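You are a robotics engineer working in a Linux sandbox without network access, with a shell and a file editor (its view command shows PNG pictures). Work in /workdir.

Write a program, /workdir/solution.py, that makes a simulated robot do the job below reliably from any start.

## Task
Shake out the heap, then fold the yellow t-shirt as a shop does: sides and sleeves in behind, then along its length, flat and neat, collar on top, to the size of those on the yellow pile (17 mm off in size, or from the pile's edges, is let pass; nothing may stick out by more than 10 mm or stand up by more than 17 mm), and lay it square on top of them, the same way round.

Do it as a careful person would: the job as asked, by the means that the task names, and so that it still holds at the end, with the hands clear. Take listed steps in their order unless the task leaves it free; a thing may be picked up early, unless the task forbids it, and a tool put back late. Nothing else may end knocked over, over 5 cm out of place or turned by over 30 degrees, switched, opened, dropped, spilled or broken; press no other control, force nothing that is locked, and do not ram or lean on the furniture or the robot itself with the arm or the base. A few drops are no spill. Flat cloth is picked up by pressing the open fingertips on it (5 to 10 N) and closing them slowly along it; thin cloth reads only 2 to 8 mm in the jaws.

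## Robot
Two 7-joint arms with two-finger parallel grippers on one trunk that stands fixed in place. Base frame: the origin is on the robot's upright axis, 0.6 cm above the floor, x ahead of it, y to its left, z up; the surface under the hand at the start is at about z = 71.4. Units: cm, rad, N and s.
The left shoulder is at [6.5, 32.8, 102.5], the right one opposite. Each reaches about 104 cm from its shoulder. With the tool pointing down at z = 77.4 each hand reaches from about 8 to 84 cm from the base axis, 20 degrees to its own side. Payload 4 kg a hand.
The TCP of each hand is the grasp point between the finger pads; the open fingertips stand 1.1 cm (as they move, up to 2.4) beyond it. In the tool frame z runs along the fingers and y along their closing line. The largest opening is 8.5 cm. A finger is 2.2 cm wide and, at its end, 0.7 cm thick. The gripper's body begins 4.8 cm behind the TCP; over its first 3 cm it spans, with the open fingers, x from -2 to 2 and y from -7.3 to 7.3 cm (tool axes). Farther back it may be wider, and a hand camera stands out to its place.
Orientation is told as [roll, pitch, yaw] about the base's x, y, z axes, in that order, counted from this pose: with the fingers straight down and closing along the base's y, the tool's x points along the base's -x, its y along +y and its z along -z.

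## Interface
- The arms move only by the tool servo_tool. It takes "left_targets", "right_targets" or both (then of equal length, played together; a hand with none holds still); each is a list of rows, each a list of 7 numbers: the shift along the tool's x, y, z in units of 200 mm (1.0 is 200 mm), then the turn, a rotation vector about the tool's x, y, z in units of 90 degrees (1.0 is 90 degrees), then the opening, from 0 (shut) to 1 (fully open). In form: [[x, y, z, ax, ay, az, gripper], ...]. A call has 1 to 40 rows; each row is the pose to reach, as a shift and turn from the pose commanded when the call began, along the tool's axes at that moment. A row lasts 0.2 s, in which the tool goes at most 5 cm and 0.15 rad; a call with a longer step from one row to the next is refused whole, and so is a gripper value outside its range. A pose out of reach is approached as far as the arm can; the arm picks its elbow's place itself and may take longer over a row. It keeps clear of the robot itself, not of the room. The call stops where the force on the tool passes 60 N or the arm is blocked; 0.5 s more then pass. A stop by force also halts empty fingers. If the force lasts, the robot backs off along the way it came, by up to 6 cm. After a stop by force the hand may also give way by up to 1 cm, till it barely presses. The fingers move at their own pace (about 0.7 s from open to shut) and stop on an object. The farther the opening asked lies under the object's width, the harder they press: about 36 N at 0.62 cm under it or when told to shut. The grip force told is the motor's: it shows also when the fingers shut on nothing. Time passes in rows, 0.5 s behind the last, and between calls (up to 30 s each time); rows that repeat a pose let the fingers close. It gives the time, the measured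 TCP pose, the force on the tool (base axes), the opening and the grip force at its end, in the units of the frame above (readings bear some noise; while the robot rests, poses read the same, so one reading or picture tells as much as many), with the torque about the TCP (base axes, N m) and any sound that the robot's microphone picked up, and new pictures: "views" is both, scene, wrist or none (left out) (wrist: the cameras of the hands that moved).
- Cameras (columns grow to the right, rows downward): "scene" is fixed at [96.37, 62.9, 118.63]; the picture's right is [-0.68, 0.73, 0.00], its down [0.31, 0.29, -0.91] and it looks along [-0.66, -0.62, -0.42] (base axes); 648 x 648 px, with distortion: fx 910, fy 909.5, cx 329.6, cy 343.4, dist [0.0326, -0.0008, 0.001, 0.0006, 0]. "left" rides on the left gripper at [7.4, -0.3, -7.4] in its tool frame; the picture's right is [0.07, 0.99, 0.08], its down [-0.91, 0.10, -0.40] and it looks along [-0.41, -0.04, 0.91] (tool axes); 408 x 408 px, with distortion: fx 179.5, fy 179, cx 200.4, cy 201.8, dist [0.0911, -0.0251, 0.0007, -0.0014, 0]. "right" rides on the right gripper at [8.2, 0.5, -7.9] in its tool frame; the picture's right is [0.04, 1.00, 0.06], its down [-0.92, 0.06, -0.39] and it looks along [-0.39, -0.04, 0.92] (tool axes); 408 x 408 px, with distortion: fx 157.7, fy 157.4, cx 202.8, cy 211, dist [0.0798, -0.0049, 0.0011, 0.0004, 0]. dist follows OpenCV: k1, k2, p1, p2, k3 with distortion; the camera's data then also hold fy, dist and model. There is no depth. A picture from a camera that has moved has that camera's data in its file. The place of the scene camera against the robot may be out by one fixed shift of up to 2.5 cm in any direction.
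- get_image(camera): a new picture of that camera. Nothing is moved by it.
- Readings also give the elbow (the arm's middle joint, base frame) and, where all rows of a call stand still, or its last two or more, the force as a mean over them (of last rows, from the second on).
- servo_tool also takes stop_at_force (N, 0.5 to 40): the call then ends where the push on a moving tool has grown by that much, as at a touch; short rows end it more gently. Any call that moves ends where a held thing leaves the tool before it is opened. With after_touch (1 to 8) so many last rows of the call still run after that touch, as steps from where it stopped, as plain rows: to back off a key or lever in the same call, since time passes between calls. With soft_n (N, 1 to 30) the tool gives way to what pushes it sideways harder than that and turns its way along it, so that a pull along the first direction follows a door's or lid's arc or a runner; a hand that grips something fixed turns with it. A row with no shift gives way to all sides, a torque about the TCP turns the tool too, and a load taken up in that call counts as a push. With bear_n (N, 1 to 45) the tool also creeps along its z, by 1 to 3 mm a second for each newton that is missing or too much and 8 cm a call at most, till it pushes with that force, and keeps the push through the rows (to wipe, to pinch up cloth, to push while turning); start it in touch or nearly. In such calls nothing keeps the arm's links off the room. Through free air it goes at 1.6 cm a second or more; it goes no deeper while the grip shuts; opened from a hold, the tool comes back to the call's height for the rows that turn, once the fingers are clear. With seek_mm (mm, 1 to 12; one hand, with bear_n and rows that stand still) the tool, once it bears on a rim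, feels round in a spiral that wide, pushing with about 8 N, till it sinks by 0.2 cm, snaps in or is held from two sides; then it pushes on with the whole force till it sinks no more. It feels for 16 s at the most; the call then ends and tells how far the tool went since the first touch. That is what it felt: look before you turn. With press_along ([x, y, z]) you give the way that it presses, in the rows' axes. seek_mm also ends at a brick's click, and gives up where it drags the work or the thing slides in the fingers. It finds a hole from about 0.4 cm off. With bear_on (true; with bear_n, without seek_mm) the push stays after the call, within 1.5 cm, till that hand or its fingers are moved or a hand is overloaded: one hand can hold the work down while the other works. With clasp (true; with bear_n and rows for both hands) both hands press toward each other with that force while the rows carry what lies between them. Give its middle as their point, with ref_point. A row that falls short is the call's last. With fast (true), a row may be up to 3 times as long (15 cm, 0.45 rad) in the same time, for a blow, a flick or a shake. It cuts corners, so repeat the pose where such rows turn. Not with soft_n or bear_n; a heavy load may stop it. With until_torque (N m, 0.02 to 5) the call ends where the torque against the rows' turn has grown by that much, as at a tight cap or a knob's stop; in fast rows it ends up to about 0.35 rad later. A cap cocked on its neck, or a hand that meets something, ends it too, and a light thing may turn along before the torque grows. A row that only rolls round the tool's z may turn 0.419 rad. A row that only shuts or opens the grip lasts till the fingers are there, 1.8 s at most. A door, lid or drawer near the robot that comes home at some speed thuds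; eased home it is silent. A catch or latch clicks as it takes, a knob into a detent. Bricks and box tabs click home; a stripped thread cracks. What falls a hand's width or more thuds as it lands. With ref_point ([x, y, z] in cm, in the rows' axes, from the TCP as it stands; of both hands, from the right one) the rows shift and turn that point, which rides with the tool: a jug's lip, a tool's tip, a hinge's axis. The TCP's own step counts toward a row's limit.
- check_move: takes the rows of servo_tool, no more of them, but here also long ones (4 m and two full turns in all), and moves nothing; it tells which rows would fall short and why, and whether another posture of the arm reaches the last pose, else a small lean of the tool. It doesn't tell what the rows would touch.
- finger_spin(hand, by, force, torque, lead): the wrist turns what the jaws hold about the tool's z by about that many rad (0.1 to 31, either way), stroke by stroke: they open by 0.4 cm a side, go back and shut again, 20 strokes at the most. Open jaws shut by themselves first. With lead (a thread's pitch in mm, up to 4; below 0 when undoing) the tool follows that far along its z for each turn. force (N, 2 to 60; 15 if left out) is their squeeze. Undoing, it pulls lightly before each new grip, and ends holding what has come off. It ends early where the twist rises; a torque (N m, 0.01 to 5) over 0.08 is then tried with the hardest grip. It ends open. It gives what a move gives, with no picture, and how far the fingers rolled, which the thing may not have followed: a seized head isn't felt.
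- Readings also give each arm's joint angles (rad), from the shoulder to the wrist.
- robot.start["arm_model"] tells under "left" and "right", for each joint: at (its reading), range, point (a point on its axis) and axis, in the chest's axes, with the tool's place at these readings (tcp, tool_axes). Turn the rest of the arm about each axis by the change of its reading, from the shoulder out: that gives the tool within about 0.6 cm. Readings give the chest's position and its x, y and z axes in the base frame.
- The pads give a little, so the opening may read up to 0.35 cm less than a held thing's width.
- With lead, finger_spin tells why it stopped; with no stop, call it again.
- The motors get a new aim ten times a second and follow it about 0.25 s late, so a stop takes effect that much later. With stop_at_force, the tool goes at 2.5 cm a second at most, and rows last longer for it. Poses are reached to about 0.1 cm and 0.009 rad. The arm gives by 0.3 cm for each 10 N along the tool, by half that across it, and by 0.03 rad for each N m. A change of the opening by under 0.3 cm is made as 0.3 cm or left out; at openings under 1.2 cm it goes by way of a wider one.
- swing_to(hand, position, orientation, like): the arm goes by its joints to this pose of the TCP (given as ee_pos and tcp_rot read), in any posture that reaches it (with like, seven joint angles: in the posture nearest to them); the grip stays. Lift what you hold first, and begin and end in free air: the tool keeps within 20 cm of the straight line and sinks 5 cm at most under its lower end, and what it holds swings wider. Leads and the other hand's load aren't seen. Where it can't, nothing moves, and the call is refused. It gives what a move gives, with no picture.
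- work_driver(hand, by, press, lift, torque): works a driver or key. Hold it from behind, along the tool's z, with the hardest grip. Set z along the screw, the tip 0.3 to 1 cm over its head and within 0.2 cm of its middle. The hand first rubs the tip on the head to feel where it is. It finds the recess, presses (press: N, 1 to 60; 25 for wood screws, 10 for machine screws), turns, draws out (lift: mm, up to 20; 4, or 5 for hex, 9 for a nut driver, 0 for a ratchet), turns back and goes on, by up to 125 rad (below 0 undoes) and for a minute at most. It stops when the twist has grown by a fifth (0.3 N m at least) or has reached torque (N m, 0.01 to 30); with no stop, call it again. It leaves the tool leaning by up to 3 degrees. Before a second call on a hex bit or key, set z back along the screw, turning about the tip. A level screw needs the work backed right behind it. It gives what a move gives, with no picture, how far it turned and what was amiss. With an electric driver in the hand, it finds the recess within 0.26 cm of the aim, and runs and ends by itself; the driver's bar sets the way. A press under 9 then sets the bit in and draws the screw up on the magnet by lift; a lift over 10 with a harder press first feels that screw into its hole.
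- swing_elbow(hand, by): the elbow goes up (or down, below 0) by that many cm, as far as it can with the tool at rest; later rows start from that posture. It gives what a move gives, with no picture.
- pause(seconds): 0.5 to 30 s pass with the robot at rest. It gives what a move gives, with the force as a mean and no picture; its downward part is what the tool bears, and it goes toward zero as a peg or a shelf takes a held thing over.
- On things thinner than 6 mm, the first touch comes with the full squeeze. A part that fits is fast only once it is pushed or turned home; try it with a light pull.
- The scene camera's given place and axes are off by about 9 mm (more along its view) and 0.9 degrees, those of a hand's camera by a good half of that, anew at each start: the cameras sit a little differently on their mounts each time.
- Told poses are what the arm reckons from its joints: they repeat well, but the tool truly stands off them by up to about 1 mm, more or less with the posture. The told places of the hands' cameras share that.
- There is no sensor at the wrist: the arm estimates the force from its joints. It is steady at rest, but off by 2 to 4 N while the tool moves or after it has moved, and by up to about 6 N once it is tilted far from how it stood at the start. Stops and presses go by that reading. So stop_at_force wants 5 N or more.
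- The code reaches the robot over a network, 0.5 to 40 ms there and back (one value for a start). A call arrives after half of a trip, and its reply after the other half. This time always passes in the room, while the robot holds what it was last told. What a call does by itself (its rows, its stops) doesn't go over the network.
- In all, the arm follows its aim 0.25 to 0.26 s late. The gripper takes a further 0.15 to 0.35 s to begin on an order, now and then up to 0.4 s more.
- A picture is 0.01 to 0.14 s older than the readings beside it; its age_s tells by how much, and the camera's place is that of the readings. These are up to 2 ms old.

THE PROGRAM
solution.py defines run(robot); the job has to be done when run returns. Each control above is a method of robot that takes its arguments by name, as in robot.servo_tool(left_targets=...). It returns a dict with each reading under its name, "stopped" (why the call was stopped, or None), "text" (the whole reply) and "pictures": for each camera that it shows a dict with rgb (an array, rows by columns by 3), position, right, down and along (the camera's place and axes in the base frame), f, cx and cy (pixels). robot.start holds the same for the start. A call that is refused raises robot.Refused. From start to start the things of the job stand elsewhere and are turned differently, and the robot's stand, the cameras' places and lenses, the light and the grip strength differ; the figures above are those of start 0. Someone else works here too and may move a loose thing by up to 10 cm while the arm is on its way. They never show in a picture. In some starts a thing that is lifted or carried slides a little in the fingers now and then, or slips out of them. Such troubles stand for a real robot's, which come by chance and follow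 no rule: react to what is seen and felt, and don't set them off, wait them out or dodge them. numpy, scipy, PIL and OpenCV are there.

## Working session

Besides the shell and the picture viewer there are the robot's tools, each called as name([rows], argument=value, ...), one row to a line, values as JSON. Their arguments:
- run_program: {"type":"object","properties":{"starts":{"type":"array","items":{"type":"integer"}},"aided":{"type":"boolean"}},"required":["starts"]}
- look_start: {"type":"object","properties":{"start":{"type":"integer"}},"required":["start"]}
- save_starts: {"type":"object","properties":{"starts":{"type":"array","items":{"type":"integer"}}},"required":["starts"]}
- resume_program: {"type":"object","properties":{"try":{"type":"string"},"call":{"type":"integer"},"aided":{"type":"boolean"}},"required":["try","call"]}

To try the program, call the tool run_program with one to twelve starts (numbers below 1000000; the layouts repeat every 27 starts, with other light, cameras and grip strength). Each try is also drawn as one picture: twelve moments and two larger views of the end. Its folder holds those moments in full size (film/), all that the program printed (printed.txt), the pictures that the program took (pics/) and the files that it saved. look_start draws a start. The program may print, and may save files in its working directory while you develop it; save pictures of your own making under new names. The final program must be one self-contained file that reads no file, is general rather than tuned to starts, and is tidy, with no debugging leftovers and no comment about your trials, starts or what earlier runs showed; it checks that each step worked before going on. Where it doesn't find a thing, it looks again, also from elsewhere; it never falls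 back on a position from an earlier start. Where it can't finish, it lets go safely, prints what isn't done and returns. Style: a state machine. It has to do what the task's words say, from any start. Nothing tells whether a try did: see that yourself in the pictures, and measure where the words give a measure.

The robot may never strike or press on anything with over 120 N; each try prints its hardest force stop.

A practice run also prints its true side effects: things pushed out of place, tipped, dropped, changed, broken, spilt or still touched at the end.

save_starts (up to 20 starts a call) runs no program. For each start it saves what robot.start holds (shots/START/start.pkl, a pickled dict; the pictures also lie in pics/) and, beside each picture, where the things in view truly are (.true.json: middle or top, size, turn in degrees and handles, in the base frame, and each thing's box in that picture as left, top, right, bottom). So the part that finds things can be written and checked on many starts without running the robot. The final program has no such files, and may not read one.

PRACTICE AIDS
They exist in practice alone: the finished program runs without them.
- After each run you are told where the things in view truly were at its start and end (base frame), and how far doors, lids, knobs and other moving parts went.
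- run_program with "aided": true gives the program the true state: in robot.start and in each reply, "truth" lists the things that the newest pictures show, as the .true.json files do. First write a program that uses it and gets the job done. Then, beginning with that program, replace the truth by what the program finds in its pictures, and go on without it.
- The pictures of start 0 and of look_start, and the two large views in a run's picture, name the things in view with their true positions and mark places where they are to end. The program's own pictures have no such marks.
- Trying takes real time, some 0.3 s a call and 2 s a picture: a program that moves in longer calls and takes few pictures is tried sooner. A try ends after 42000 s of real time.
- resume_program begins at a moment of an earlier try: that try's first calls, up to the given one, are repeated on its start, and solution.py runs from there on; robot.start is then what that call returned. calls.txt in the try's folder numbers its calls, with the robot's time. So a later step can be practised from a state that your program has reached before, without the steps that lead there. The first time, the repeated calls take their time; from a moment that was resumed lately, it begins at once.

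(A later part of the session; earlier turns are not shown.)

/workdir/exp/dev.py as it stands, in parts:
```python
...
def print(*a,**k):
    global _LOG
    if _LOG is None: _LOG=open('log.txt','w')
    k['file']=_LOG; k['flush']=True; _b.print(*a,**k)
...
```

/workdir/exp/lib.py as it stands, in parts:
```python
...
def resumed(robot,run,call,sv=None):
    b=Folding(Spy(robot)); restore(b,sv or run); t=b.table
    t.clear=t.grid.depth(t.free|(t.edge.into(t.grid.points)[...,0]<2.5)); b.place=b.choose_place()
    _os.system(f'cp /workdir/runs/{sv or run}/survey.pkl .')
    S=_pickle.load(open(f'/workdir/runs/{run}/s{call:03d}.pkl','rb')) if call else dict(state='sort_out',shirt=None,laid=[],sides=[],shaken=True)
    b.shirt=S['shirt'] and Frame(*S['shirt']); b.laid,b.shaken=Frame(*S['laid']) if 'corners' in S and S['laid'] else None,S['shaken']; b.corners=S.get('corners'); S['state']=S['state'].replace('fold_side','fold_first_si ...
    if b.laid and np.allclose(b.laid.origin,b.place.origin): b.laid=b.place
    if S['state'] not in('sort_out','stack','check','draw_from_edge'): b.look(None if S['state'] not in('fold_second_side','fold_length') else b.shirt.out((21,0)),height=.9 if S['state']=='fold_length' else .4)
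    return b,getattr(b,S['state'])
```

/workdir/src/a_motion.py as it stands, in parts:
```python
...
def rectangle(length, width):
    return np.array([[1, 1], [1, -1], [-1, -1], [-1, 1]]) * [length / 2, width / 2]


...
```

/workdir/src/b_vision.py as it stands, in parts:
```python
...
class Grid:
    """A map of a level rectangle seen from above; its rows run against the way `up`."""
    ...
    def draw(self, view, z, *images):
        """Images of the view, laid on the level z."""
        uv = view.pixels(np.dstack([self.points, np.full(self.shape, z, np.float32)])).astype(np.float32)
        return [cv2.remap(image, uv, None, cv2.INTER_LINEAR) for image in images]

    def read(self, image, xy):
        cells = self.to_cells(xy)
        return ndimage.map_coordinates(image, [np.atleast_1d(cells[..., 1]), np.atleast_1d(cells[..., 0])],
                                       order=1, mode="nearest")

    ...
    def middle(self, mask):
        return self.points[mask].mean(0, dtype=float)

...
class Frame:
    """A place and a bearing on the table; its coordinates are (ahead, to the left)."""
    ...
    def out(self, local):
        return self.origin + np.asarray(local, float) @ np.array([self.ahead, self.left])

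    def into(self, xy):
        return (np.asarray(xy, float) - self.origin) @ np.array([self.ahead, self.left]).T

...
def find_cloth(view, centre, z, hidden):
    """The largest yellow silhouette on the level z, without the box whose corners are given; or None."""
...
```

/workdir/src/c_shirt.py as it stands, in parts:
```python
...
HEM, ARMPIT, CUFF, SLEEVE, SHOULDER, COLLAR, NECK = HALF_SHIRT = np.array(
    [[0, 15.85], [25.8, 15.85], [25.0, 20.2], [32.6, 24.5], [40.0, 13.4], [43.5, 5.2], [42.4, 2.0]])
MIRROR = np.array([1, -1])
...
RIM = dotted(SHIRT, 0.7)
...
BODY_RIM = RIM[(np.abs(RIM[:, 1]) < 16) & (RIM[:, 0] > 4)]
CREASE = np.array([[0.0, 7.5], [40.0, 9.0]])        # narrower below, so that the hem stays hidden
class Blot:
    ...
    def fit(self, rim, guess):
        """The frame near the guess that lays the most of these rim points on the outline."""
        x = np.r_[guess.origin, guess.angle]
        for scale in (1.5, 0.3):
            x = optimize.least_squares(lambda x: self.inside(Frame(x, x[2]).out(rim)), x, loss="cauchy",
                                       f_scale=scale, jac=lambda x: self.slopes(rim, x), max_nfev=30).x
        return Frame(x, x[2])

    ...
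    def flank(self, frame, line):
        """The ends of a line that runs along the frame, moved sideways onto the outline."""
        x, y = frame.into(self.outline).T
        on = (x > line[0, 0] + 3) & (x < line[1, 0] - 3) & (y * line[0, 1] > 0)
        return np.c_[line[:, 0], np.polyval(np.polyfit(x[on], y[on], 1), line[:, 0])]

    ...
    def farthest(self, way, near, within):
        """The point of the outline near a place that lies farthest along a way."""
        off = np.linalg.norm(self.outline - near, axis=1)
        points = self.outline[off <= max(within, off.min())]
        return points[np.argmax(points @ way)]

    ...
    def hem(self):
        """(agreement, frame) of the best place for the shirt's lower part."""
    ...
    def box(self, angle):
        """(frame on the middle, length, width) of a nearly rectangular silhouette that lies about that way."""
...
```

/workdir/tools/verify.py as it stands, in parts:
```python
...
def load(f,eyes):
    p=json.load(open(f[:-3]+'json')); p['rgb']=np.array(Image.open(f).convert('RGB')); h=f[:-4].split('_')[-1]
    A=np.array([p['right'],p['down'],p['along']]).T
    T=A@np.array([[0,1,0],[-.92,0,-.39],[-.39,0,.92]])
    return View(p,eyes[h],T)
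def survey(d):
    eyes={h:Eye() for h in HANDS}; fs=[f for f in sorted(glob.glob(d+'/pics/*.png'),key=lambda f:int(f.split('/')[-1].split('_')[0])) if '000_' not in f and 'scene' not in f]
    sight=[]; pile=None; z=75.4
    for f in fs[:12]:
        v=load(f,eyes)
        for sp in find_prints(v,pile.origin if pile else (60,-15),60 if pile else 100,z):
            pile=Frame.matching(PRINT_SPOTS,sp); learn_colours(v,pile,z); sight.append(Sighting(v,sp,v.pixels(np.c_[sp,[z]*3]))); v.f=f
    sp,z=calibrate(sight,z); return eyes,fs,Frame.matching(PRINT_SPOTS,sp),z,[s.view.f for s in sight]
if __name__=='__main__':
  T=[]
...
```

View /workdir/view/b.png

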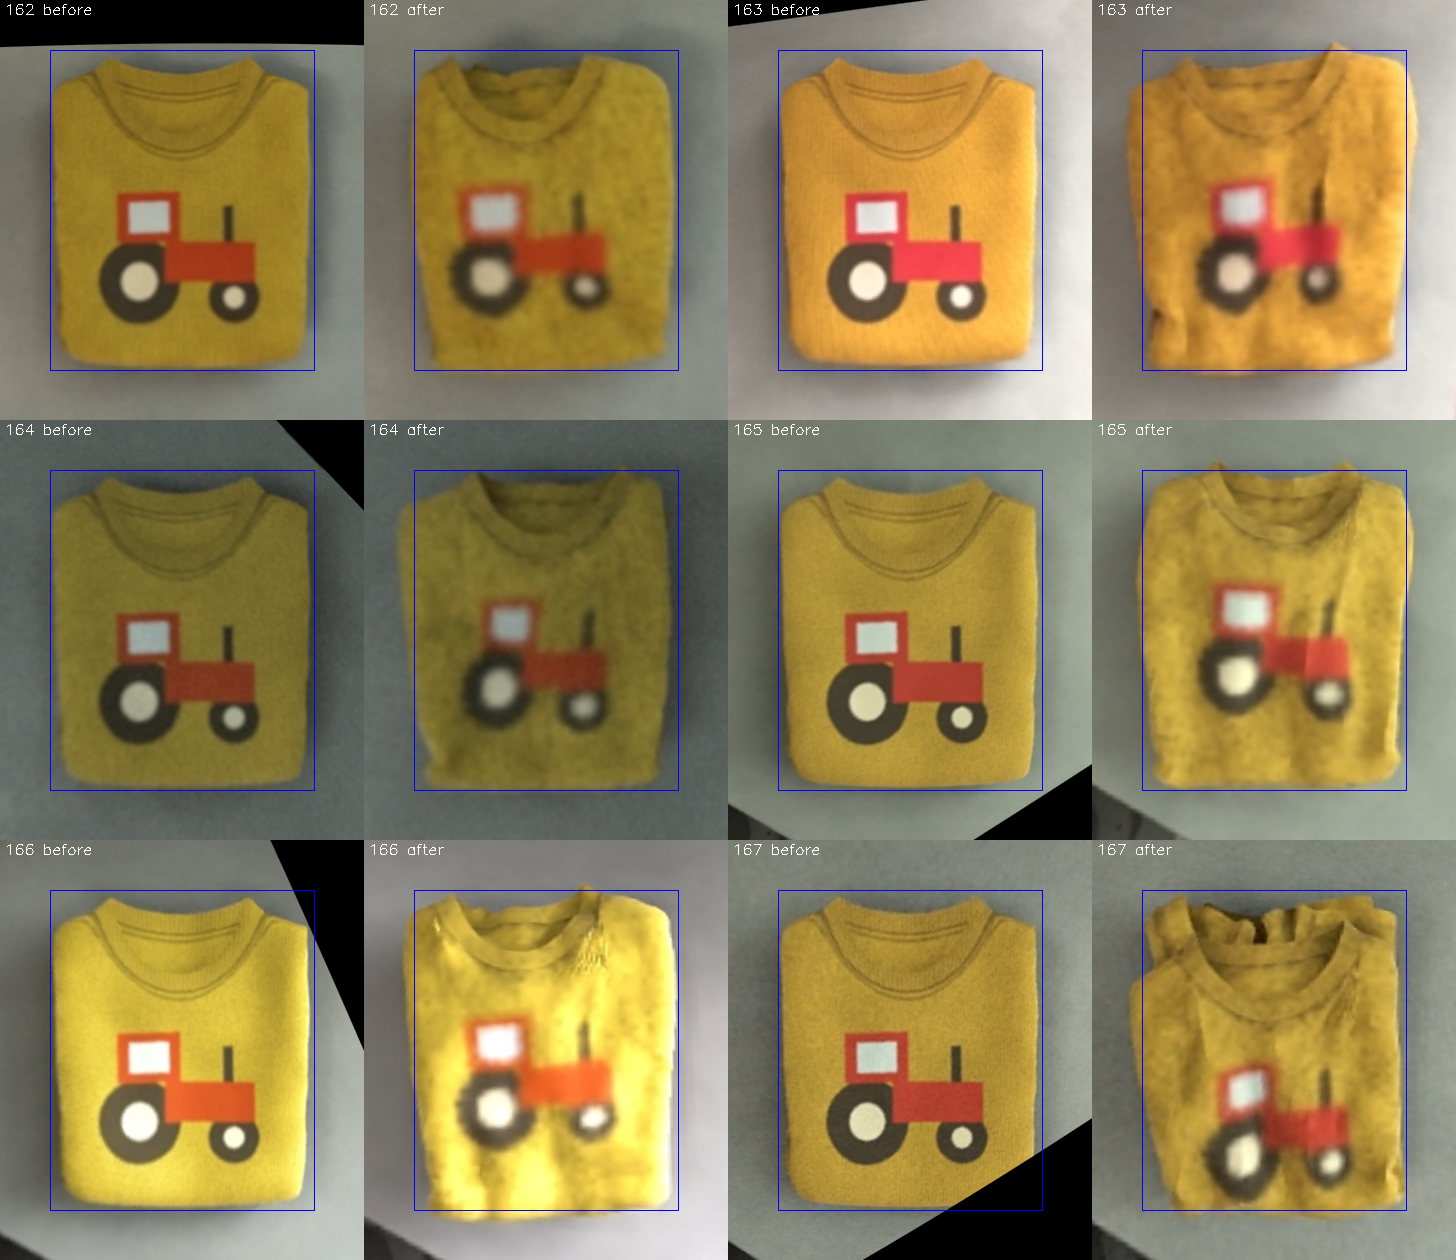

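View /workdir/view/a.png

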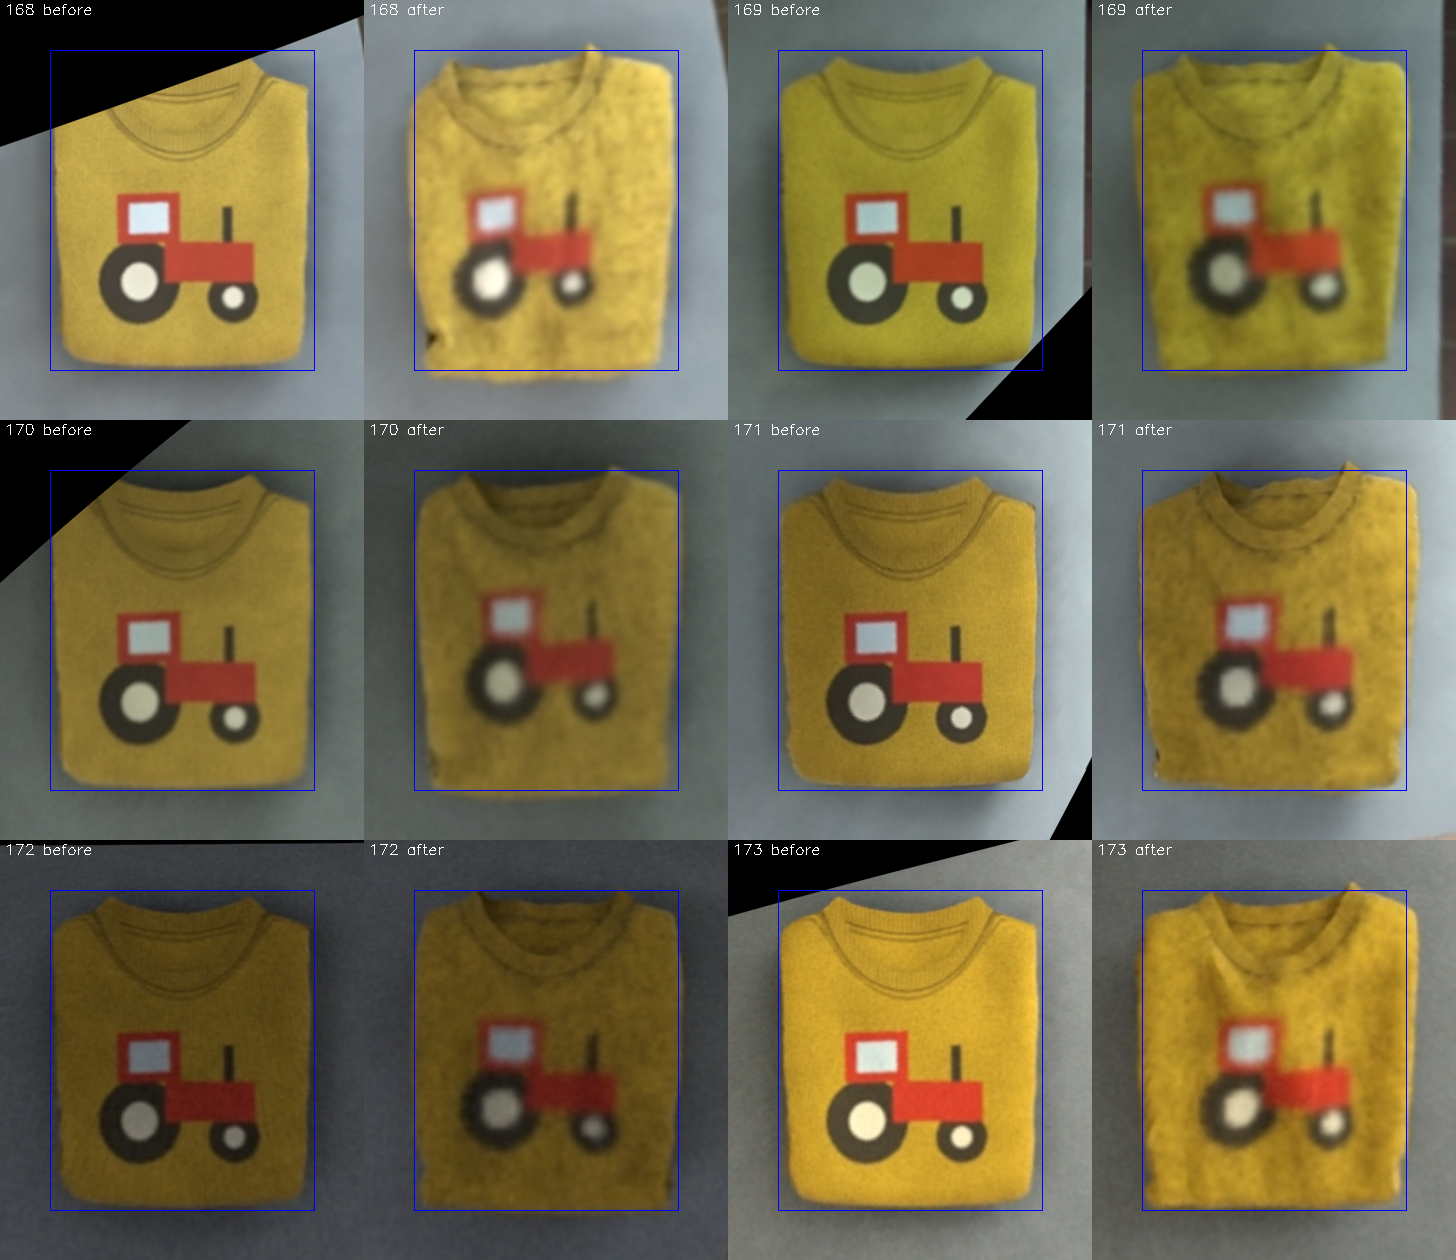

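```bash
cd /workdir && python3 - <<'E'
import json,glob,pickle,numpy as np,re
for st in (0,2,3,5,7,9):
    for f in glob.glob(f'shots/{st}/pics/*scene*.true.json'):
        J=json.load(open(f)); 
        for t in (J if isinstance(J,list) else J.get('things',J)):
            if 'shirt' in t['name']: print(st,t)
for d in sorted(glob.glob('runs/026_*')):
    txt=open(d+'/log.txt').read()
    for n,res in zip(re.findall(r'STATE check (\d+)',txt),re.findall(r'RESULT (.*)',txt)):
        fs=[f for f in sorted(glob.glob(d+'/c*.pkl')) if int(f[-7:-4])>int(n)]
        C=pickle.load(open(fs[0],'rb'))
        print(d,res[:260])
        for t in C['truth']:
            if 'shirt' in t['name']: print('    ',t)
E
```

```text
0 {'name': 'yellow t-shirt', 'centre': [66.7, 17.1, 74.7], 'corners': [[66.5, 8.0, 72.4], [77.8, 14.8, 72.5], [59.9, 25.9, 72.0], [56.1, 18.7, 72.8]], 'top_z': 83.7, 'own_corners': [[68.9, 20.1, 71.5], [69.6, 15.3, 71.6], [66.9, 10.8, 71.5], [59.6, 23.9, 71.5]], 'lies_open': 0.19, 'neck': [66.5, 12.3, 74.8], 'box': [-5, 436, 308, 666]}
0 {'name': 'folded yellow t-shirt', 'centre': [71.9, -29.6, 74.5], 'size': [18.9, 22.9, 2.1], 'yaw': -91.0, 'tilt': 0, 'foot_top_z': [73.5, 75.5]}
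0 {'name': 'folded yellow t-shirt', 'centre': [72.0, -29.0, 72.4], 'size': [18.9, 22.9, 2.1], 'yaw': -94.0, 'tilt': 0, 'foot_top_z': [71.1, 73.6], 'box': [-16, 386, -11, 403]}
2 {'name': 'yellow t-shirt', 'centre': [54.2, 41.7, 75.6], 'corners': [[57.6, 33.7, 75.8], [65.3, 38.5, 73.0], [50.5, 52.4, 73.8], [42.3, 46.6, 73.4]], 'top_z': 80.6, 'own_corners': [[51.4, 39.6, 72.9], [51.6, 42.4, 73.3], [50.5, 52.4, 73.8], [62.4, 38.9, 72.9]], 'lies_open': 0.19, 'neck': [54.8, 44.7, 78.8], 'box': [49, 448, 275, 635]}
3 {'name': 'yellow t-shirt', 'centre': [62.3, 23.3, 75.6], 'corners': [[63.0, 13.9, 73.7], [74.4, 22.0, 72.9], [63.6, 33.1, 73.1], [51.4, 24.2, 74.1]], 'top_z': 83.6, 'own_corners': [[64.6, 28.0, 72.8], [65.9, 23.0, 72.9], [63.0, 16.7, 72.7], [55.6, 27.5, 72.7]], 'lies_open': 0.19, 'neck': [62.1, 17.9, 75.4], 'box': [21, 461, 344, 686]}
3 {'name': 'folded yellow t-shirt', 'centre': [61.0, -15.4, 75.8], 'size': [18.9, 22.9, 2.1], 'yaw': -59.0, 'tilt': 0, 'foot_top_z': [74.7, 76.8], 'box': [-18, 397, 186, 479]}
3 {'name': 'folded yellow t-shirt', 'centre': [60.6, -15.6, 73.6], 'size': [18.9, 22.9, 2.1], 'yaw': -62.0, 'tilt': 0, 'foot_top_z': [72.4, 74.9], 'box': [-18, 427, 196, 500]}
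5 {'name': 'yellow t-shirt', 'centre': [70.7, -23.9, 75.7], 'corners': [[69.9, -36.0, 73.1], [79.0, -30.9, 73.1], [75.4, -18.1, 79.0], [62.1, -18.2, 72.7]], 'top_z': 81.5, 'own_corners': [[65.6, -23.6, 72.7], [70.1, -21.1, 75.4], [71.0, -34.3, 72.7], [66.8, -17.8, 72.7]], 'lies_open': 0.18, 'neck': [77.7, -30.6, 73.1], 'box': [370, 428, 564, 550]}
5 {'name': 'folded yellow t-shirt', 'centre': [43.8, -45.8, 75.7], 'size': [18.9, 22.9, 2.1], 'yaw': -95.0, 'tilt': 0, 'foot_top_z': [74.7, 76.7], 'box': [301, 573, 652, 668]}
5 {'name': 'folded yellow t-shirt', 'centre': [43.4, -45.6, 73.6], 'size': [18.9, 22.9, 2.1], 'yaw': -98.0, 'tilt': 0, 'foot_top_z': [72.3, 74.8]}
7 {'name': 'yellow t-shirt', 'centre': [66.0, 29.2, 75.5], 'corners': [[66.5, 15.6, 72.9], [78.6, 29.8, 73.3], [67.3, 40.3, 74.1], [55.6, 33.1, 72.5]], 'top_z': 83.3, 'own_corners': [[66.7, 36.1, 72.5], [69.7, 31.3, 72.5], [62.6, 24.7, 72.9], [63.0, 33.1, 72.5]], 'lies_open': 0.21, 'neck': [63.5, 18.0, 73.0], 'box': [-4, 430, 251, 610]}
7 {'name': 'folded yellow t-shirt', 'centre': [65.1, -18.8, 75.5], 'size': [18.9, 22.9, 2.1], 'yaw': -83.0, 'tilt': 0, 'foot_top_z': [74.4, 76.5], 'box': [-3, 364, 123, 419]}
7 {'name': 'folded yellow t-shirt', 'centre': [64.9, -18.6, 73.4], 'size': [18.9, 22.9, 2.1], 'yaw': -85.0, 'tilt': 0, 'foot_top_z': [72.1, 74.6], 'box': [-3, 396, 129, 437]}
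9 {'name': 'yellow t-shirt', 'centre': [64.7, 12.3, 74.5], 'corners': [[63.9, 1.0, 71.9], [75.1, 5.2, 71.8], [65.7, 24.4, 72.2], [53.7, 19.9, 72.9]], 'top_z': 82.5, 'own_corners': [[62.3, 5.9, 71.8], [65.1, 10.6, 73.3], [71.8, 3.2, 71.8], [58.0, 23.7, 71.8]], 'lies_open': 0.24, 'neck': [72.5, 13.0, 72.0], 'box': [120, 371, 350, 531]}
9 {'name': 'folded yellow t-shirt', 'centre': [57.9, -26.3, 74.8], 'size': [18.9, 22.9, 2.1], 'yaw': -104.0, 'tilt': 0, 'foot_top_z': [73.7, 75.8], 'box': [97, 306, 251, 365]}
9 {'name': 'folded yellow t-shirt', 'centre': [57.7, -26.4, 72.7], 'size': [18.9, 22.9, 2.1], 'yaw': -106.0, 'tilt': 0, 'foot_top_z': [71.4, 73.9], 'box': [103, 340, 254, 379]}
runs/026_start135 [-0.07 -0.56] -3.964706342785371 23.107871416250596 18.621486152580374 1.526630930376875 0.6007576493635742 HEIGHT 6.697805397694651 7.397805397694654 62.84000000000001 [-2.76  0.27] [(-8, -8.7, 8.5), (-4, -9.6, 8.6), (0, -10.2, 8.8), (4, -10.7, 8.9), (8, -10.
     {'name': 'yellow t-shirt', 'centre': [70.7, -30.0, 76.9], 'corners': [[60.3, -37.7, 76.6], [80.5, -40.7, 76.5], [81.8, -21.7, 76.3], [61.1, -21.7, 77.7]], 'top_z': 78.8, 'own_corners': [[80.6, -26.3, 76.6], [79.5, -36.5, 76.8], [76.2, -26.5, 77.8], [72.9, -34.3, 76.7]], 'lies_open': 0.28, 'neck': [82.1, -30.7, 75.7]}
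     {'name': 'folded yellow t-shirt', 'centre': [71.9, -29.6, 74.5], 'size': [18.9, 22.9, 2.1], 'yaw': -91.0, 'tilt': 0, 'foot_top_z': [73.5, 75.5]}
     {'name': 'folded yellow t-shirt', 'centre': [72.0, -29.0, 72.4], 'size': [18.9, 22.9, 2.1], 'yaw': -94.0, 'tilt': 0, 'foot_top_z': [71.1, 73.6]}
runs/026_start141 [ 0.38 -0.28] -1.3846228026703813 23.227080745510193 18.521152800201815 1.0919763154872957 0.7980747466598945 HEIGHT 6.89824359438559 7.39824359438559 58.640000000000015 [-3.8  0.7] [(-8, -8.5, 8.4), (-4, -9.2, 8.8), (0, -9.8, 9.1), (4, -10.4, 9.4), (8, -9.2, 
     {'name': 'yellow t-shirt', 'centre': [67.3, -18.1, 76.8], 'corners': [[79.2, -26.8, 76.3], [78.6, -9.9, 77.6], [58.4, -8.7, 77.6], [57.0, -24.9, 77.6]], 'top_z': 78.6, 'own_corners': [[77.3, -16.3, 77.5], [79.1, -26.3, 77.4], [71.4, -21.7, 76.7], [71.6, -23.9, 76.8]], 'lies_open': 0.27, 'neck': [77.3, -19.4, 77.0]}
     {'name': 'folded yellow t-shirt', 'centre': [68.2, -18.0, 74.6], 'size': [18.9, 22.9, 2.1], 'yaw': -95.0, 'tilt': 0, 'foot_top_z': [73.5, 75.6]}
     {'name': 'folded yellow t-shirt', 'centre': [68.0, -18.1, 72.4], 'size': [18.9, 22.9, 2.1], 'yaw': -98.0, 'tilt': 0, 'foot_top_z': [71.2, 73.7]}
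runs/026_start144 [-0.02  0.02] -1.4728599229775545 23.19224851341893 18.052212065906556 0.29761002106255674 0.46849757495076894 HEIGHT 7.446744615422546 8.146744615422548 64.72000000000001 [-2.87  0.84] [(-8, -8.4, 8.8), (-4, -8.8, 8.9), (0, -9.2, 9.2), (4, -9.6, 9.3), (8, -9.
     {'name': 'yellow t-shirt', 'centre': [57.1, -26.3, 77.2], 'corners': [[64.7, -37.9, 77.3], [70.0, -20.2, 77.2], [49.5, -16.2, 77.1], [45.8, -31.6, 76.8]], 'top_z': 79.1, 'own_corners': [[66.3, -25.9, 76.3], [64.1, -33.3, 76.8], [62.8, -27.8, 78.4], [60.0, -31.9, 77.2]], 'lies_open': 0.27, 'neck': [68.0, -28.9, 76.0]}
     {'name': 'folded yellow t-shirt', 'centre': [57.9, -26.3, 74.8], 'size': [18.9, 22.9, 2.1], 'yaw': -104.0, 'tilt': 0, 'foot_top_z': [73.7, 75.8]}
     {'name': 'folded yellow t-shirt', 'centre': [57.7, -26.4, 72.7], 'size': [18.9, 22.9, 2.1], 'yaw': -106.0, 'tilt': 0, 'foot_top_z': [71.4, 73.9]}
runs/026_start148 [ 0.2 -0.3] -3.378291723088249 23.244483385928127 17.556550893540265 0.7922115545628223 0.5143295833337529 HEIGHT 7.238521761092656 7.938521761092659 57.52000000000001 [-2.68  1.16] [(-8, -8.1, 8.5), (-4, -8.9, 8.6), (0, -9.4, 8.6), (4, -9.7, 8.4), (8, -9.6, 8
     {'name': 'yellow t-shirt', 'centre': [65.7, -6.2, 77.7], 'corners': [[61.0, -18.2, 76.8], [78.7, -9.4, 78.0], [71.9, 6.1, 79.0], [53.3, -4.7, 77.5]], 'top_z': 79.8, 'own_corners': [[70.9, 1.1, 78.4], [74.2, -5.7, 77.3], [68.9, -0.5, 79.0], [69.4, 0.4, 78.4]], 'lies_open': 0.26, 'neck': [74.9, 0.4, 77.7]}
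     {'name': 'folded yellow t-shirt', 'centre': [66.5, -6.1, 75.2], 'size': [18.9, 22.9, 2.1], 'yaw': -59.0, 'tilt': 0, 'foot_top_z': [74.2, 76.2]}
     {'name': 'folded yellow t-shirt', 'centre': [66.1, -6.1, 73.1], 'size': [18.9, 22.9, 2.1], 'yaw': -62.0, 'tilt': 0, 'foot_top_z': [71.8, 74.3]}
runs/026_start154 [-0.04 -0.19] -1.7120390263285423 23.395617955943646 17.51744907569646 0.3609566912723743 0.4360791039851186 HEIGHT 7.256878230781183 8.356878230781177 51.44000000000001 [-3.23  1.02] [(-8, -8.4, 8.6), (-4, -9.0, 8.6), (0, -9.1, 8.7), (4, -9.3, 8.6), (8, -9.6,
     {'name': 'yellow t-shirt', 'centre': [61.7, -18.5, 77.8], 'corners': [[69.4, -29.6, 76.9], [73.8, -12.9, 77.8], [53.6, -9.4, 78.6], [50.7, -24.8, 78.1]], 'top_z': 80.2, 'own_corners': [[70.3, -18.3, 76.5], [70.2, -24.6, 77.2], [67.0, -16.6, 79.3], [68.5, -17.4, 78.4]], 'lies_open': 0.27, 'neck': [73.3, -20.0, 76.5]}
     {'name': 'folded yellow t-shirt', 'centre': [62.7, -18.7, 75.3], 'size': [18.9, 22.9, 2.1], 'yaw': -99.0, 'tilt': 0, 'foot_top_z': [74.2, 76.3]}
     {'name': 'folded yellow t-shirt', 'centre': [62.6, -18.5, 73.2], 'size': [18.9, 22.9, 2.1], 'yaw': -101.0, 'tilt': 0, 'foot_top_z': [71.9, 74.4]}
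runs/026_start155 [-0.54 -0.17] -1.3358549514277482 22.680380937708332 17.99411066217779 0.49220236485157187 0.5319103378489718 HEIGHT 7.033446694344107 8.133446694344116 62.000000000000014 [-3.28  0.91] [(-8, -8.5, 8.4), (-4, -9.0, 8.8), (0, -9.6, 9.0), (4, -9.8, 9.1), (8, -9.
     {'name': 'yellow t-shirt', 'centre': [69.0, 5.0, 77.7], 'corners': [[76.6, -6.2, 77.1], [80.9, 11.8, 78.1], [60.6, 14.1, 77.8], [58.2, -1.6, 78.1]], 'top_z': 79.9, 'own_corners': [[78.1, 5.6, 78.5], [77.2, -4.1, 77.2], [73.4, 9.3, 78.8], [74.8, 4.3, 77.4]], 'lies_open': 0.27, 'neck': [79.8, 3.3, 77.1]}
     {'name': 'folded yellow t-shirt', 'centre': [70.1, 4.8, 75.3], 'size': [18.9, 22.9, 2.1], 'yaw': -98.0, 'tilt': 0, 'foot_top_z': [74.2, 76.3]}
     {'name': 'folded yellow t-shirt', 'centre': [69.7, 5.5, 73.1], 'size': [18.9, 22.9, 2.1], 'yaw': -101.0, 'tilt': 0, 'foot_top_z': [71.9, 74.4]}
runs/026_start157 [-0.23 -0.35] -1.3633956071889646 22.942503648901784 18.46268990358164 0.8103063789601563 0.571142176945731 HEIGHT 7.3990545462512785 8.099054546251267 60.56000000000001 [-3.32  0.77] [(-8, -8.7, 8.6), (-4, -9.5, 8.8), (0, -9.8, 8.9), (4, -10.1, 9.3), (8, -10.
     {'name': 'yellow t-shirt', 'centre': [56.9, -18.9, 77.0], 'corners': [[47.3, -27.5, 77.1], [67.1, -27.9, 76.6], [67.3, -9.8, 76.9], [47.1, -11.3, 77.1]], 'top_z': 78.9, 'own_corners': [[65.3, -15.2, 76.6], [66.6, -23.1, 77.2], [60.4, -15.2, 77.7], [60.2, -23.0, 77.3]], 'lies_open': 0.28, 'neck': [67.8, -18.5, 76.1]}
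     {'name': 'folded yellow t-shirt', 'centre': [57.9, -18.8, 74.6], 'size': [18.9, 22.9, 2.1], 'yaw': -84.0, 'tilt': 0, 'foot_top_z': [73.5, 75.6]}
```

```bash
cd /workdir && cat > tools/seq.py <<'E'
# seq.py RUNDIR lo hi : wrist pictures of an unaided run, rectified on the table
exec(open('/workdir/tools/verify.py').read().split("if __name__")[0])
T=[]
for arg in sys.argv[1:]:
    d,lo,hi=arg.split(':'); d='/workdir/runs/'+d.replace('_','_start'); eyes,fs,P,z,sf=survey(d)
    for f in fs[int(lo):int(hi) or None]:
        v=load(f,eyes); ray=v.tool_axes@[-.1,0,1]; zz=z-3.0; c=v.position+ray*(zz-v.position[2])/ray[2]
        B=find_cloth(v,c,zz,np.c_[np.tile(P.out(rectangle(24,20)),(2,1)),[z-3.6]*4+[z+3]*4])
        G=Grid(B.middle if B else c,(58,58),58/365); im=G.draw(v,zz,v.rgb)[0]; im=np.clip(im*(125/max(np.median(im[im.sum(2)>0]),1)),0,255).astype('u1')
        cv2.putText(im,d[-3:]+' '+f.split('/')[-1][:-4]+' [%d]'%fs.index(f),(4,14),0,.5,(255,255,255),1); T.append(im)
while len(T)%4: T.append(0*T[0])
Image.fromarray(np.vstack([np.hstack(T[i:i+4]) for i in range(0,len(T),4)])).save('/workdir/view/a.png')
E
python3 tools/seq.py 029_167:-8:0
```

```text
(no output)
```

View /workdir/view/a.png

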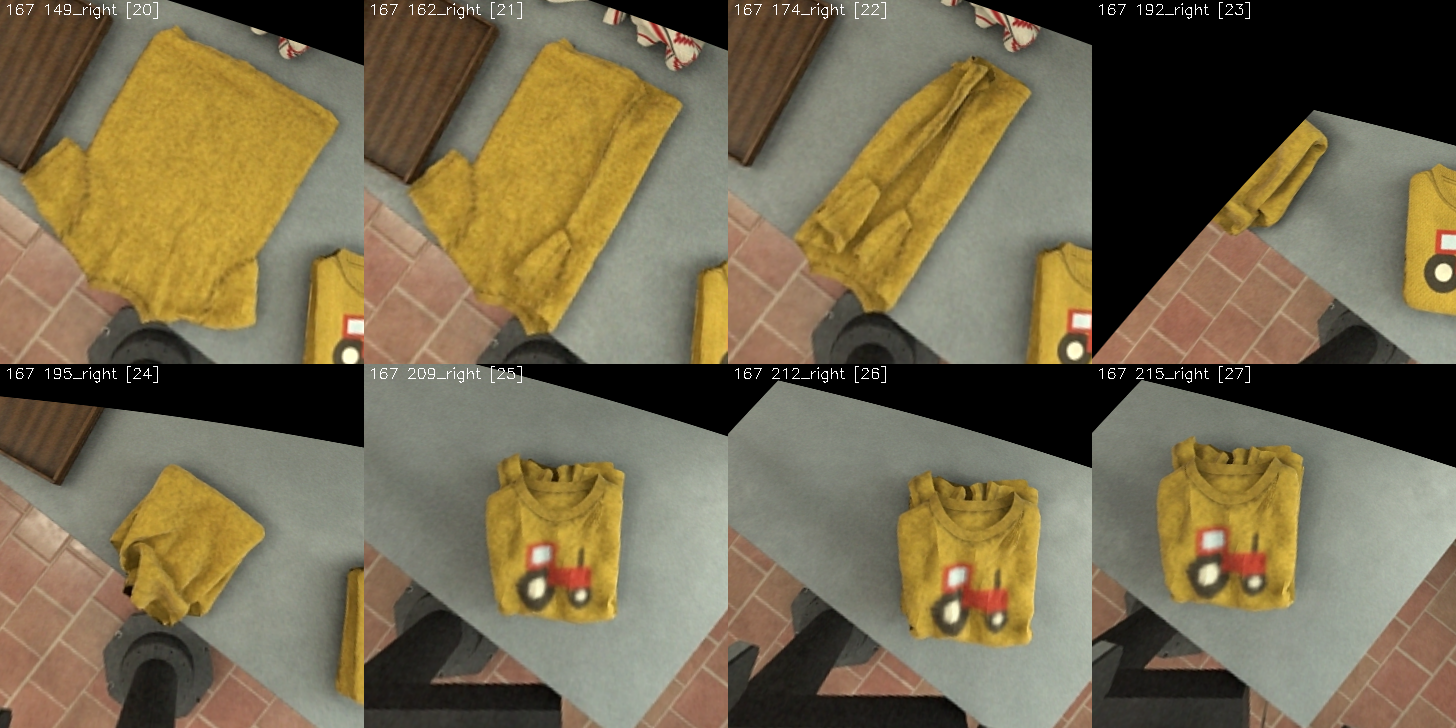

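```bash
cd /workdir && cat > tools/front.py <<'E'
exec(open('/workdir/tools/verify.py').read().split("if __name__")[0])
for d in sys.argv[1:]:
    eyes,fs,P,z,sf=survey(d); v=load(fs[-3],eyes); B=find_cloth(v,P.origin,z+2,None); t,*size=B.box(P.angle)
    m=B.grid.middle(B.inked); x,y=Frame(m,t.angle).into(B.outline).T; y=y+t.into(m)[1]
    print(d[-3:],'print',P.into(m).round(1),'front %.1f rear %.1f'%(x.max(),x.min()),'prof',[round(float(x[(abs(y-k)<.5)].max()),1) for k in(-8,-7,-5,-3,0,3,5,7,8)],'wmax %.1f'%np.ptp(y),'wmean %.1f'%size[1],'wrear %.1f'%np.ptp(y[x<x.min()+3]))
E
python3 tools/front.py runs/029_*; python3 tools/seq.py 029_168:18:38
```

```text
162 print [-2.9  1.9] front 13.8 rear -8.6 prof [12.8, 13.0, 13.4, 13.4, 12.9, 12.9, 13.1, 13.6, 13.2] wmax 18.5 wmean 17.9 wrear 16.4
163 print [-2.4  0.7] front 14.0 rear -9.3 prof [13.2, 13.2, 14.0, 13.2, 12.8, 12.5, 12.9, 12.5, 11.9] wmax 20.4 wmean 19.0 wrear 17.2
164 print [-2.7  1. ] front 14.0 rear -8.8 prof [13.2, 13.9, 13.1, 12.9, 13.1, 13.6, 13.4, 12.5, 12.3] wmax 19.3 wmean 18.3 wrear 16.5
165 print [-1.5  0.3] front 13.5 rear -9.8 prof [12.0, 12.3, 13.5, 12.7, 12.2, 12.8, 13.1, 12.1, 12.0] wmax 19.5 wmean 18.4 wrear 17.4
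166 print [-2.5  1.4] front 14.1 rear -9.5 prof [12.7, 13.1, 13.4, 14.1, 12.7, 12.4, 13.0, 13.3, 12.8] wmax 19.0 wmean 18.0 wrear 16.3
167 print [-5.7  0.1] front 16.9 rear -6.3 prof [16.1, 16.3, 16.0, 16.0, 15.3, 16.2, 16.7, 16.5, 16.1] wmax 19.3 wmean 18.1 wrear 16.6
168 print [-3.  2.] front 14.5 rear -9.2 prof [13.3, 13.5, 14.0, 14.5, 13.4, 13.0, 13.2, 13.4, 12.1] wmax 18.8 wmean 18.1 wrear 16.6
169 print [-2.9  0.9] front 14.5 rear -8.8 prof [13.4, 13.4, 14.2, 14.0, 13.3, 13.3, 13.5, 13.3, 12.7] wmax 19.6 wmean 18.3 wrear 16.2
170 print [-1.9  0.7] front 13.4 rear -9.9 prof [12.5, 12.8, 13.4, 12.8, 12.4, 12.1, 12.8, 12.4, 11.9] wmax 18.8 wmean 17.9 wrear 16.8
171 print [-2.5  0.2] front 14.4 rear -8.9 prof [13.4, 13.5, 14.4, 13.3, 13.1, 12.8, 13.5, 12.2, 11.7] wmax 19.8 wmean 18.9 wrear 17.3
172 print [-2.5  0.9] front 13.9 rear -9.0 prof [12.8, 13.0, 13.9, 13.1, 13.0, 13.2, 13.7, 12.9, 12.6] wmax 19.1 wmean 18.6 wrear 17.8
173 print [-2.4  0.1] front 14.1 rear -8.9 prof [13.4, 13.6, 14.1, 13.1, 12.7, 13.0, 13.5, 12.4, 12.3] wmax 20.0 wmean 19.2 wrear 17.9
```

View /workdir/view/a.png

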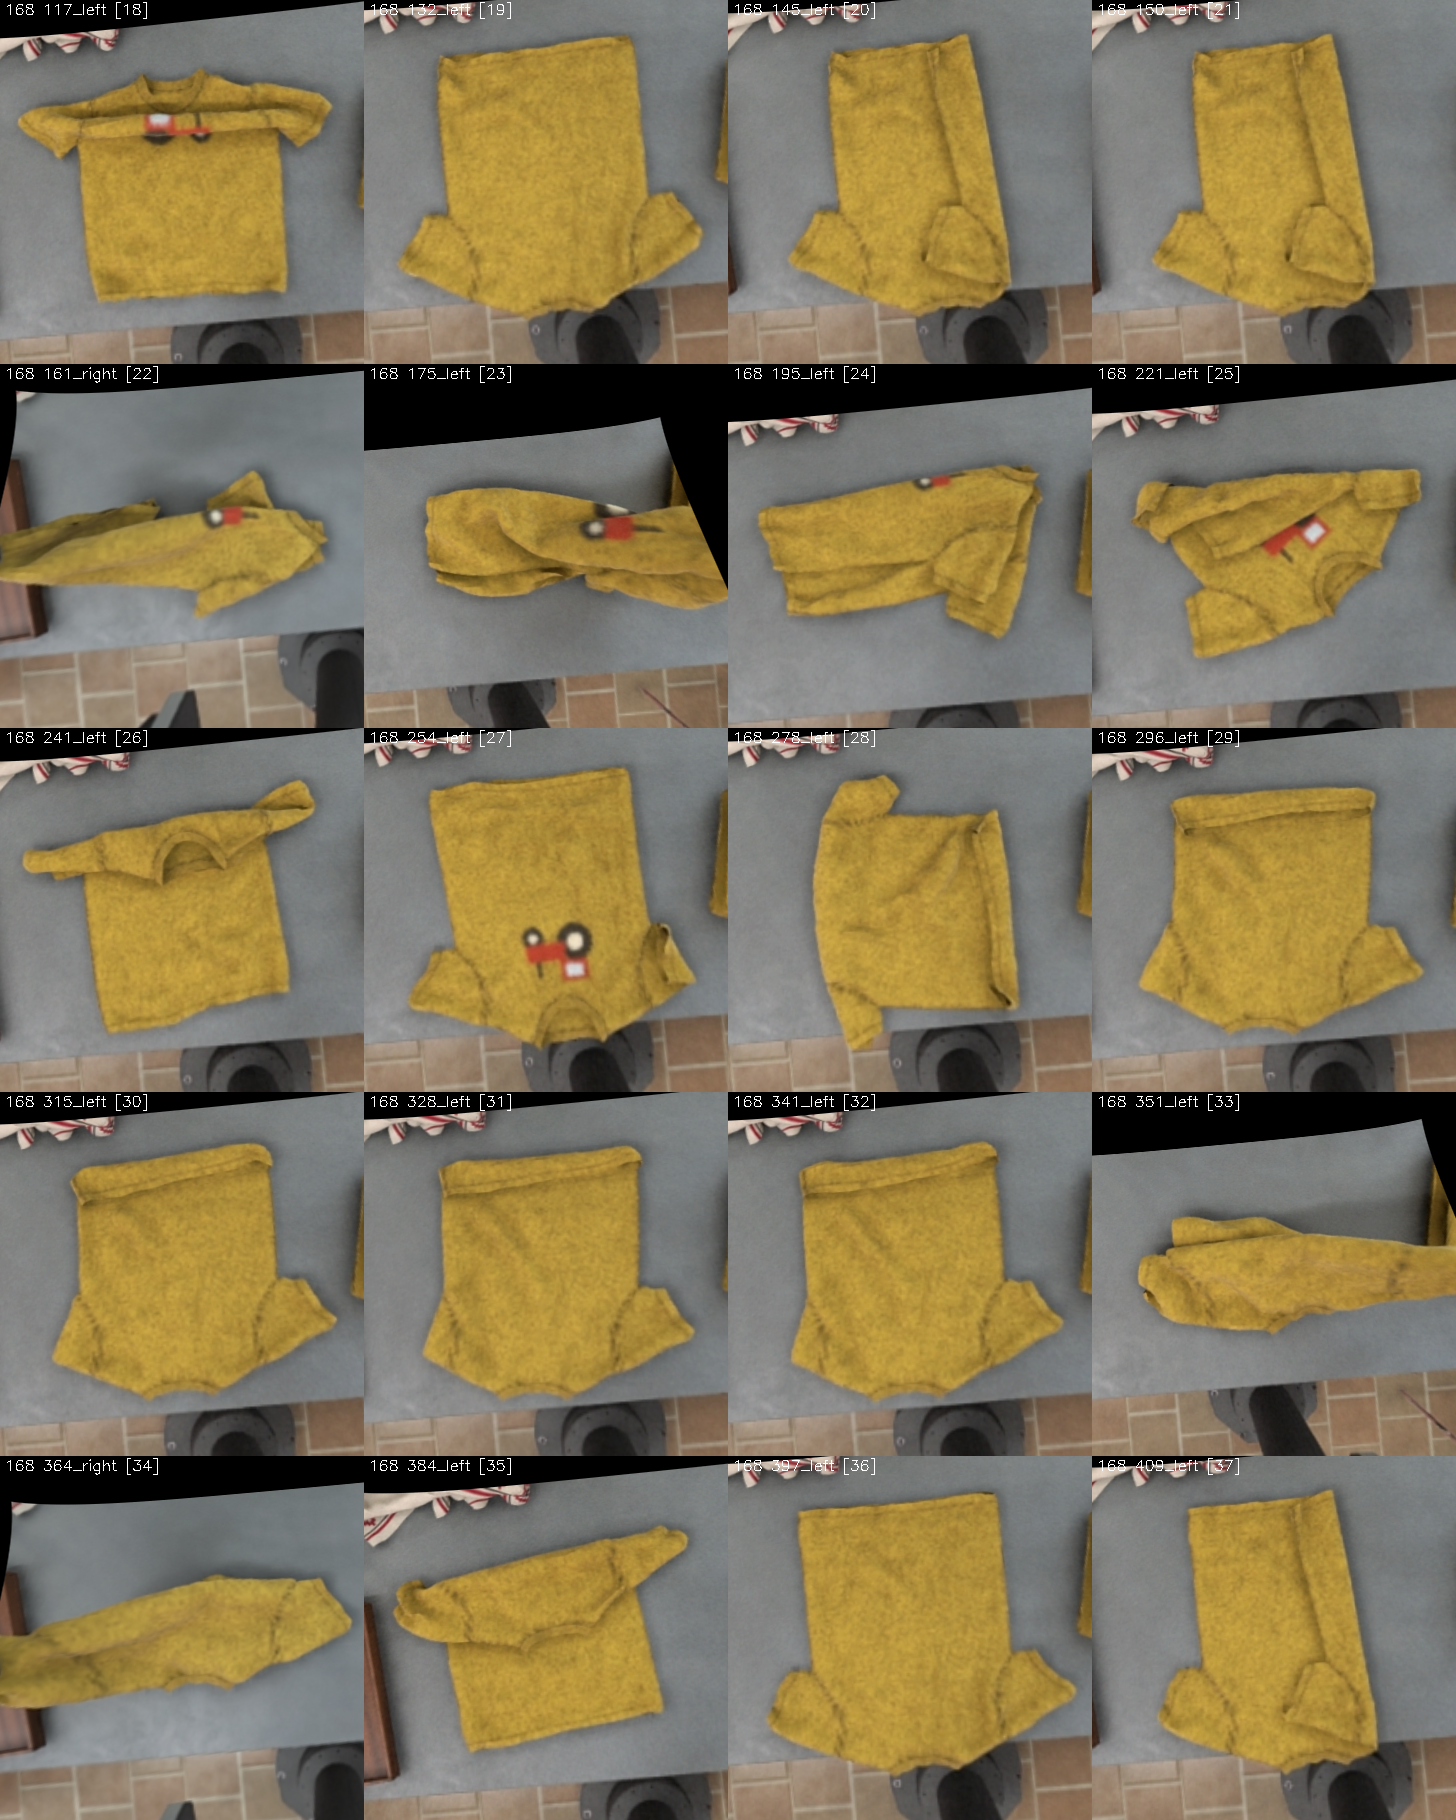

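```bash
cd /workdir && cat > tools/creases.py <<'E'
exec(open('/workdir/tools/verify.py').read().split("if __name__")[0])
np.set_printoptions(precision=1,suppress=True,linewidth=200)
def timeline(d,fs):
    ts=[float(l.split()[1]) for l in open(d+'/calls.txt') if 'get_image' in l]
    st=[(float(m[0]),m[1]) for m in re.findall(r'(\d+) s: (\w+)',open(d+'/printed.txt').read())]
    assert len(ts)==len(fs),(len(ts),len(fs)); return np.array(ts),st
def blot(f,eyes,P,z,h):
    v=load(f,eyes); ray=v.tool_axes@[-.1,0,1]; zz=z-3.6+h; c=v.position+ray*(zz-v.position[2])/ray[2]
    return find_cloth(v,c,zz,np.c_[np.tile(P.out(rectangle(24,20)),(2,1)),[z-3.6]*4+[z+3]*4])
if __name__=='__main__':
 for d in sys.argv[1:]:
  eyes,fs,P,z,sf=survey(d); ts,st=timeline(d,fs)
  for k,(t,s) in enumerate(st):
    if s!='fold_first_side': continue
    i=np.searchsorted(ts,t+.6)-1; B=blot(fs[i],eyes,P,z,.3); F=B.fit(BODY_RIM,B.hem()[1])
    cuff=F.into(B.farthest(F.left,F.out(SLEEVE),7))
    B=blot(fs[i+1],eyes,P,z,.5); F1=B.fit(RIM[(RIM[:,1]<6.5)&(RIM[:,1]>-16)],F); a=B.flank(F1,CREASE)[:,1]
    out=[d[-3:],int(t),'cuff',cuff,'got',a-CREASE[:,1],'moved',F.into(F1.out([[0,0],[40,0]]))[:,1]]
    if st[k+1][1]=='fold_second_side':
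        cuff=F1.into(B.farthest(-F1.left,F1.out(SLEEVE*MIRROR),7)); B=blot(fs[i+2],eyes,P,z,.9)
        w=B.flank(F1,CREASE)[:,1]-B.flank(F1,CREASE*MIRROR)[:,1]; out+=['| cuff',cuff,'width',w-2*CREASE[:,1],'first',B.flank(F1,CREASE)[:,1]-a,'wmax %.1f'%np.ptp(B.box(F1.angle)[0].into(B.outline)[:,1])]
    print(*out)
E
python3 tools/creases.py runs/029_*; python3 tools/seq.py 029_168:41:46 029_173:18:29
```

```text
162 248 cuff [32.2 24.5] got [-0.1  1.1] moved [-0.4  0.7] | cuff [ 32.1 -24.8] width [-0.5  0.2] first [ 0.3 -0.6] wmax 17.9
163 230 cuff [32.1 24.1] got [-0.3 -0.5] moved [-0.5  1.7] | cuff [ 30.6 -23.5] width [0.8 1.1] first [ 0.8 -0.7] wmax 19.2
164 246 cuff [36.8 19. ] got [ 0.6 -1.1] moved [-0.2  0.6] | cuff [ 32.3 -24.2] width [-0.4  0.4] first [-0.9  0.8] wmax 18.9
165 334 cuff [35.7 21. ] got [0.3 1. ] moved [-0.4  0.1] | cuff [ 35.6 -20.6] width [1.3 0.8] first [ 0.  -0.3] wmax 18.5
166 334 cuff [34.2 23.1] got [0.2 0.9] moved [ 0.2 -0.5] | cuff [ 34.8 -23. ] width [0.6 1. ] first [ 0.  -0.4] wmax 18.9
166 713 cuff [33.9 23.9] got [-0.2  1.7] moved [-0.5 -0.3] | cuff [ 34.2 -23.2] width [0.5 0.6] first [-0.1 -0.3] wmax 18.5
167 269 cuff [35.5 21. ] got [ 0.8 -0.5] moved [-0.5  0.5] | cuff [ 32.  -23.4] width [-1.8  1.8] first [ 1.8 -0.5] wmax 19.0
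168 191 cuff [32.5 24. ] got [0.1 1.5] moved [0.2 0.5]
168 736 cuff [32.7 25.2] got [0.3 1.7] moved [-0.1  0.1]
168 1132 cuff [32.3 23.8] got [-0.9  1.2] moved [0.6 0.5] | cuff [ 32.6 -24.2] width [0.3 0.7] first [-0.3  0.3] wmax 18.7
169 313 cuff [35.  21.5] got [0.3 0.8] moved [-0.2 -0.6] | cuff [ 35.  -21.8] width [0.3 0.1] first [-0.8  1.7] wmax 18.2
170 202 cuff [32.4 24.3] got [-0.3  1.3] moved [-0.5 -0.6] | cuff [ 33.5 -24.4] width [0.4 0.5] first [ 0.3 -0.1] wmax 18.6
170 528 cuff [34.5 22.6] got [-0.2  1.1] moved [-0.6 -0.5] | cuff [ 35.8 -19.9] width [0.6 0.1] first [-0.1  1. ] wmax 18.4
171 199 cuff [36.1 19.6] got [-0.4 -0.6] moved [-2.2  1.5] | cuff [ 33.  -24.1] width [0.2 1.5] first [0.2 0.8] wmax 19.8
172 251 cuff [32.7 24.9] got [-0.9  0.9] moved [-0.2  0.8] | cuff [ 32.8 -24.3] width [0.6 0.8] first [-0.3 -0.5] wmax 18.5
173 491 cuff [35.7 20.8] got [-0.4  0.8] moved [-1.   0.5] | cuff [ 33.8 -20.4] width [1.1 1.4] first [-0.1  1.9] wmax 19.1
```

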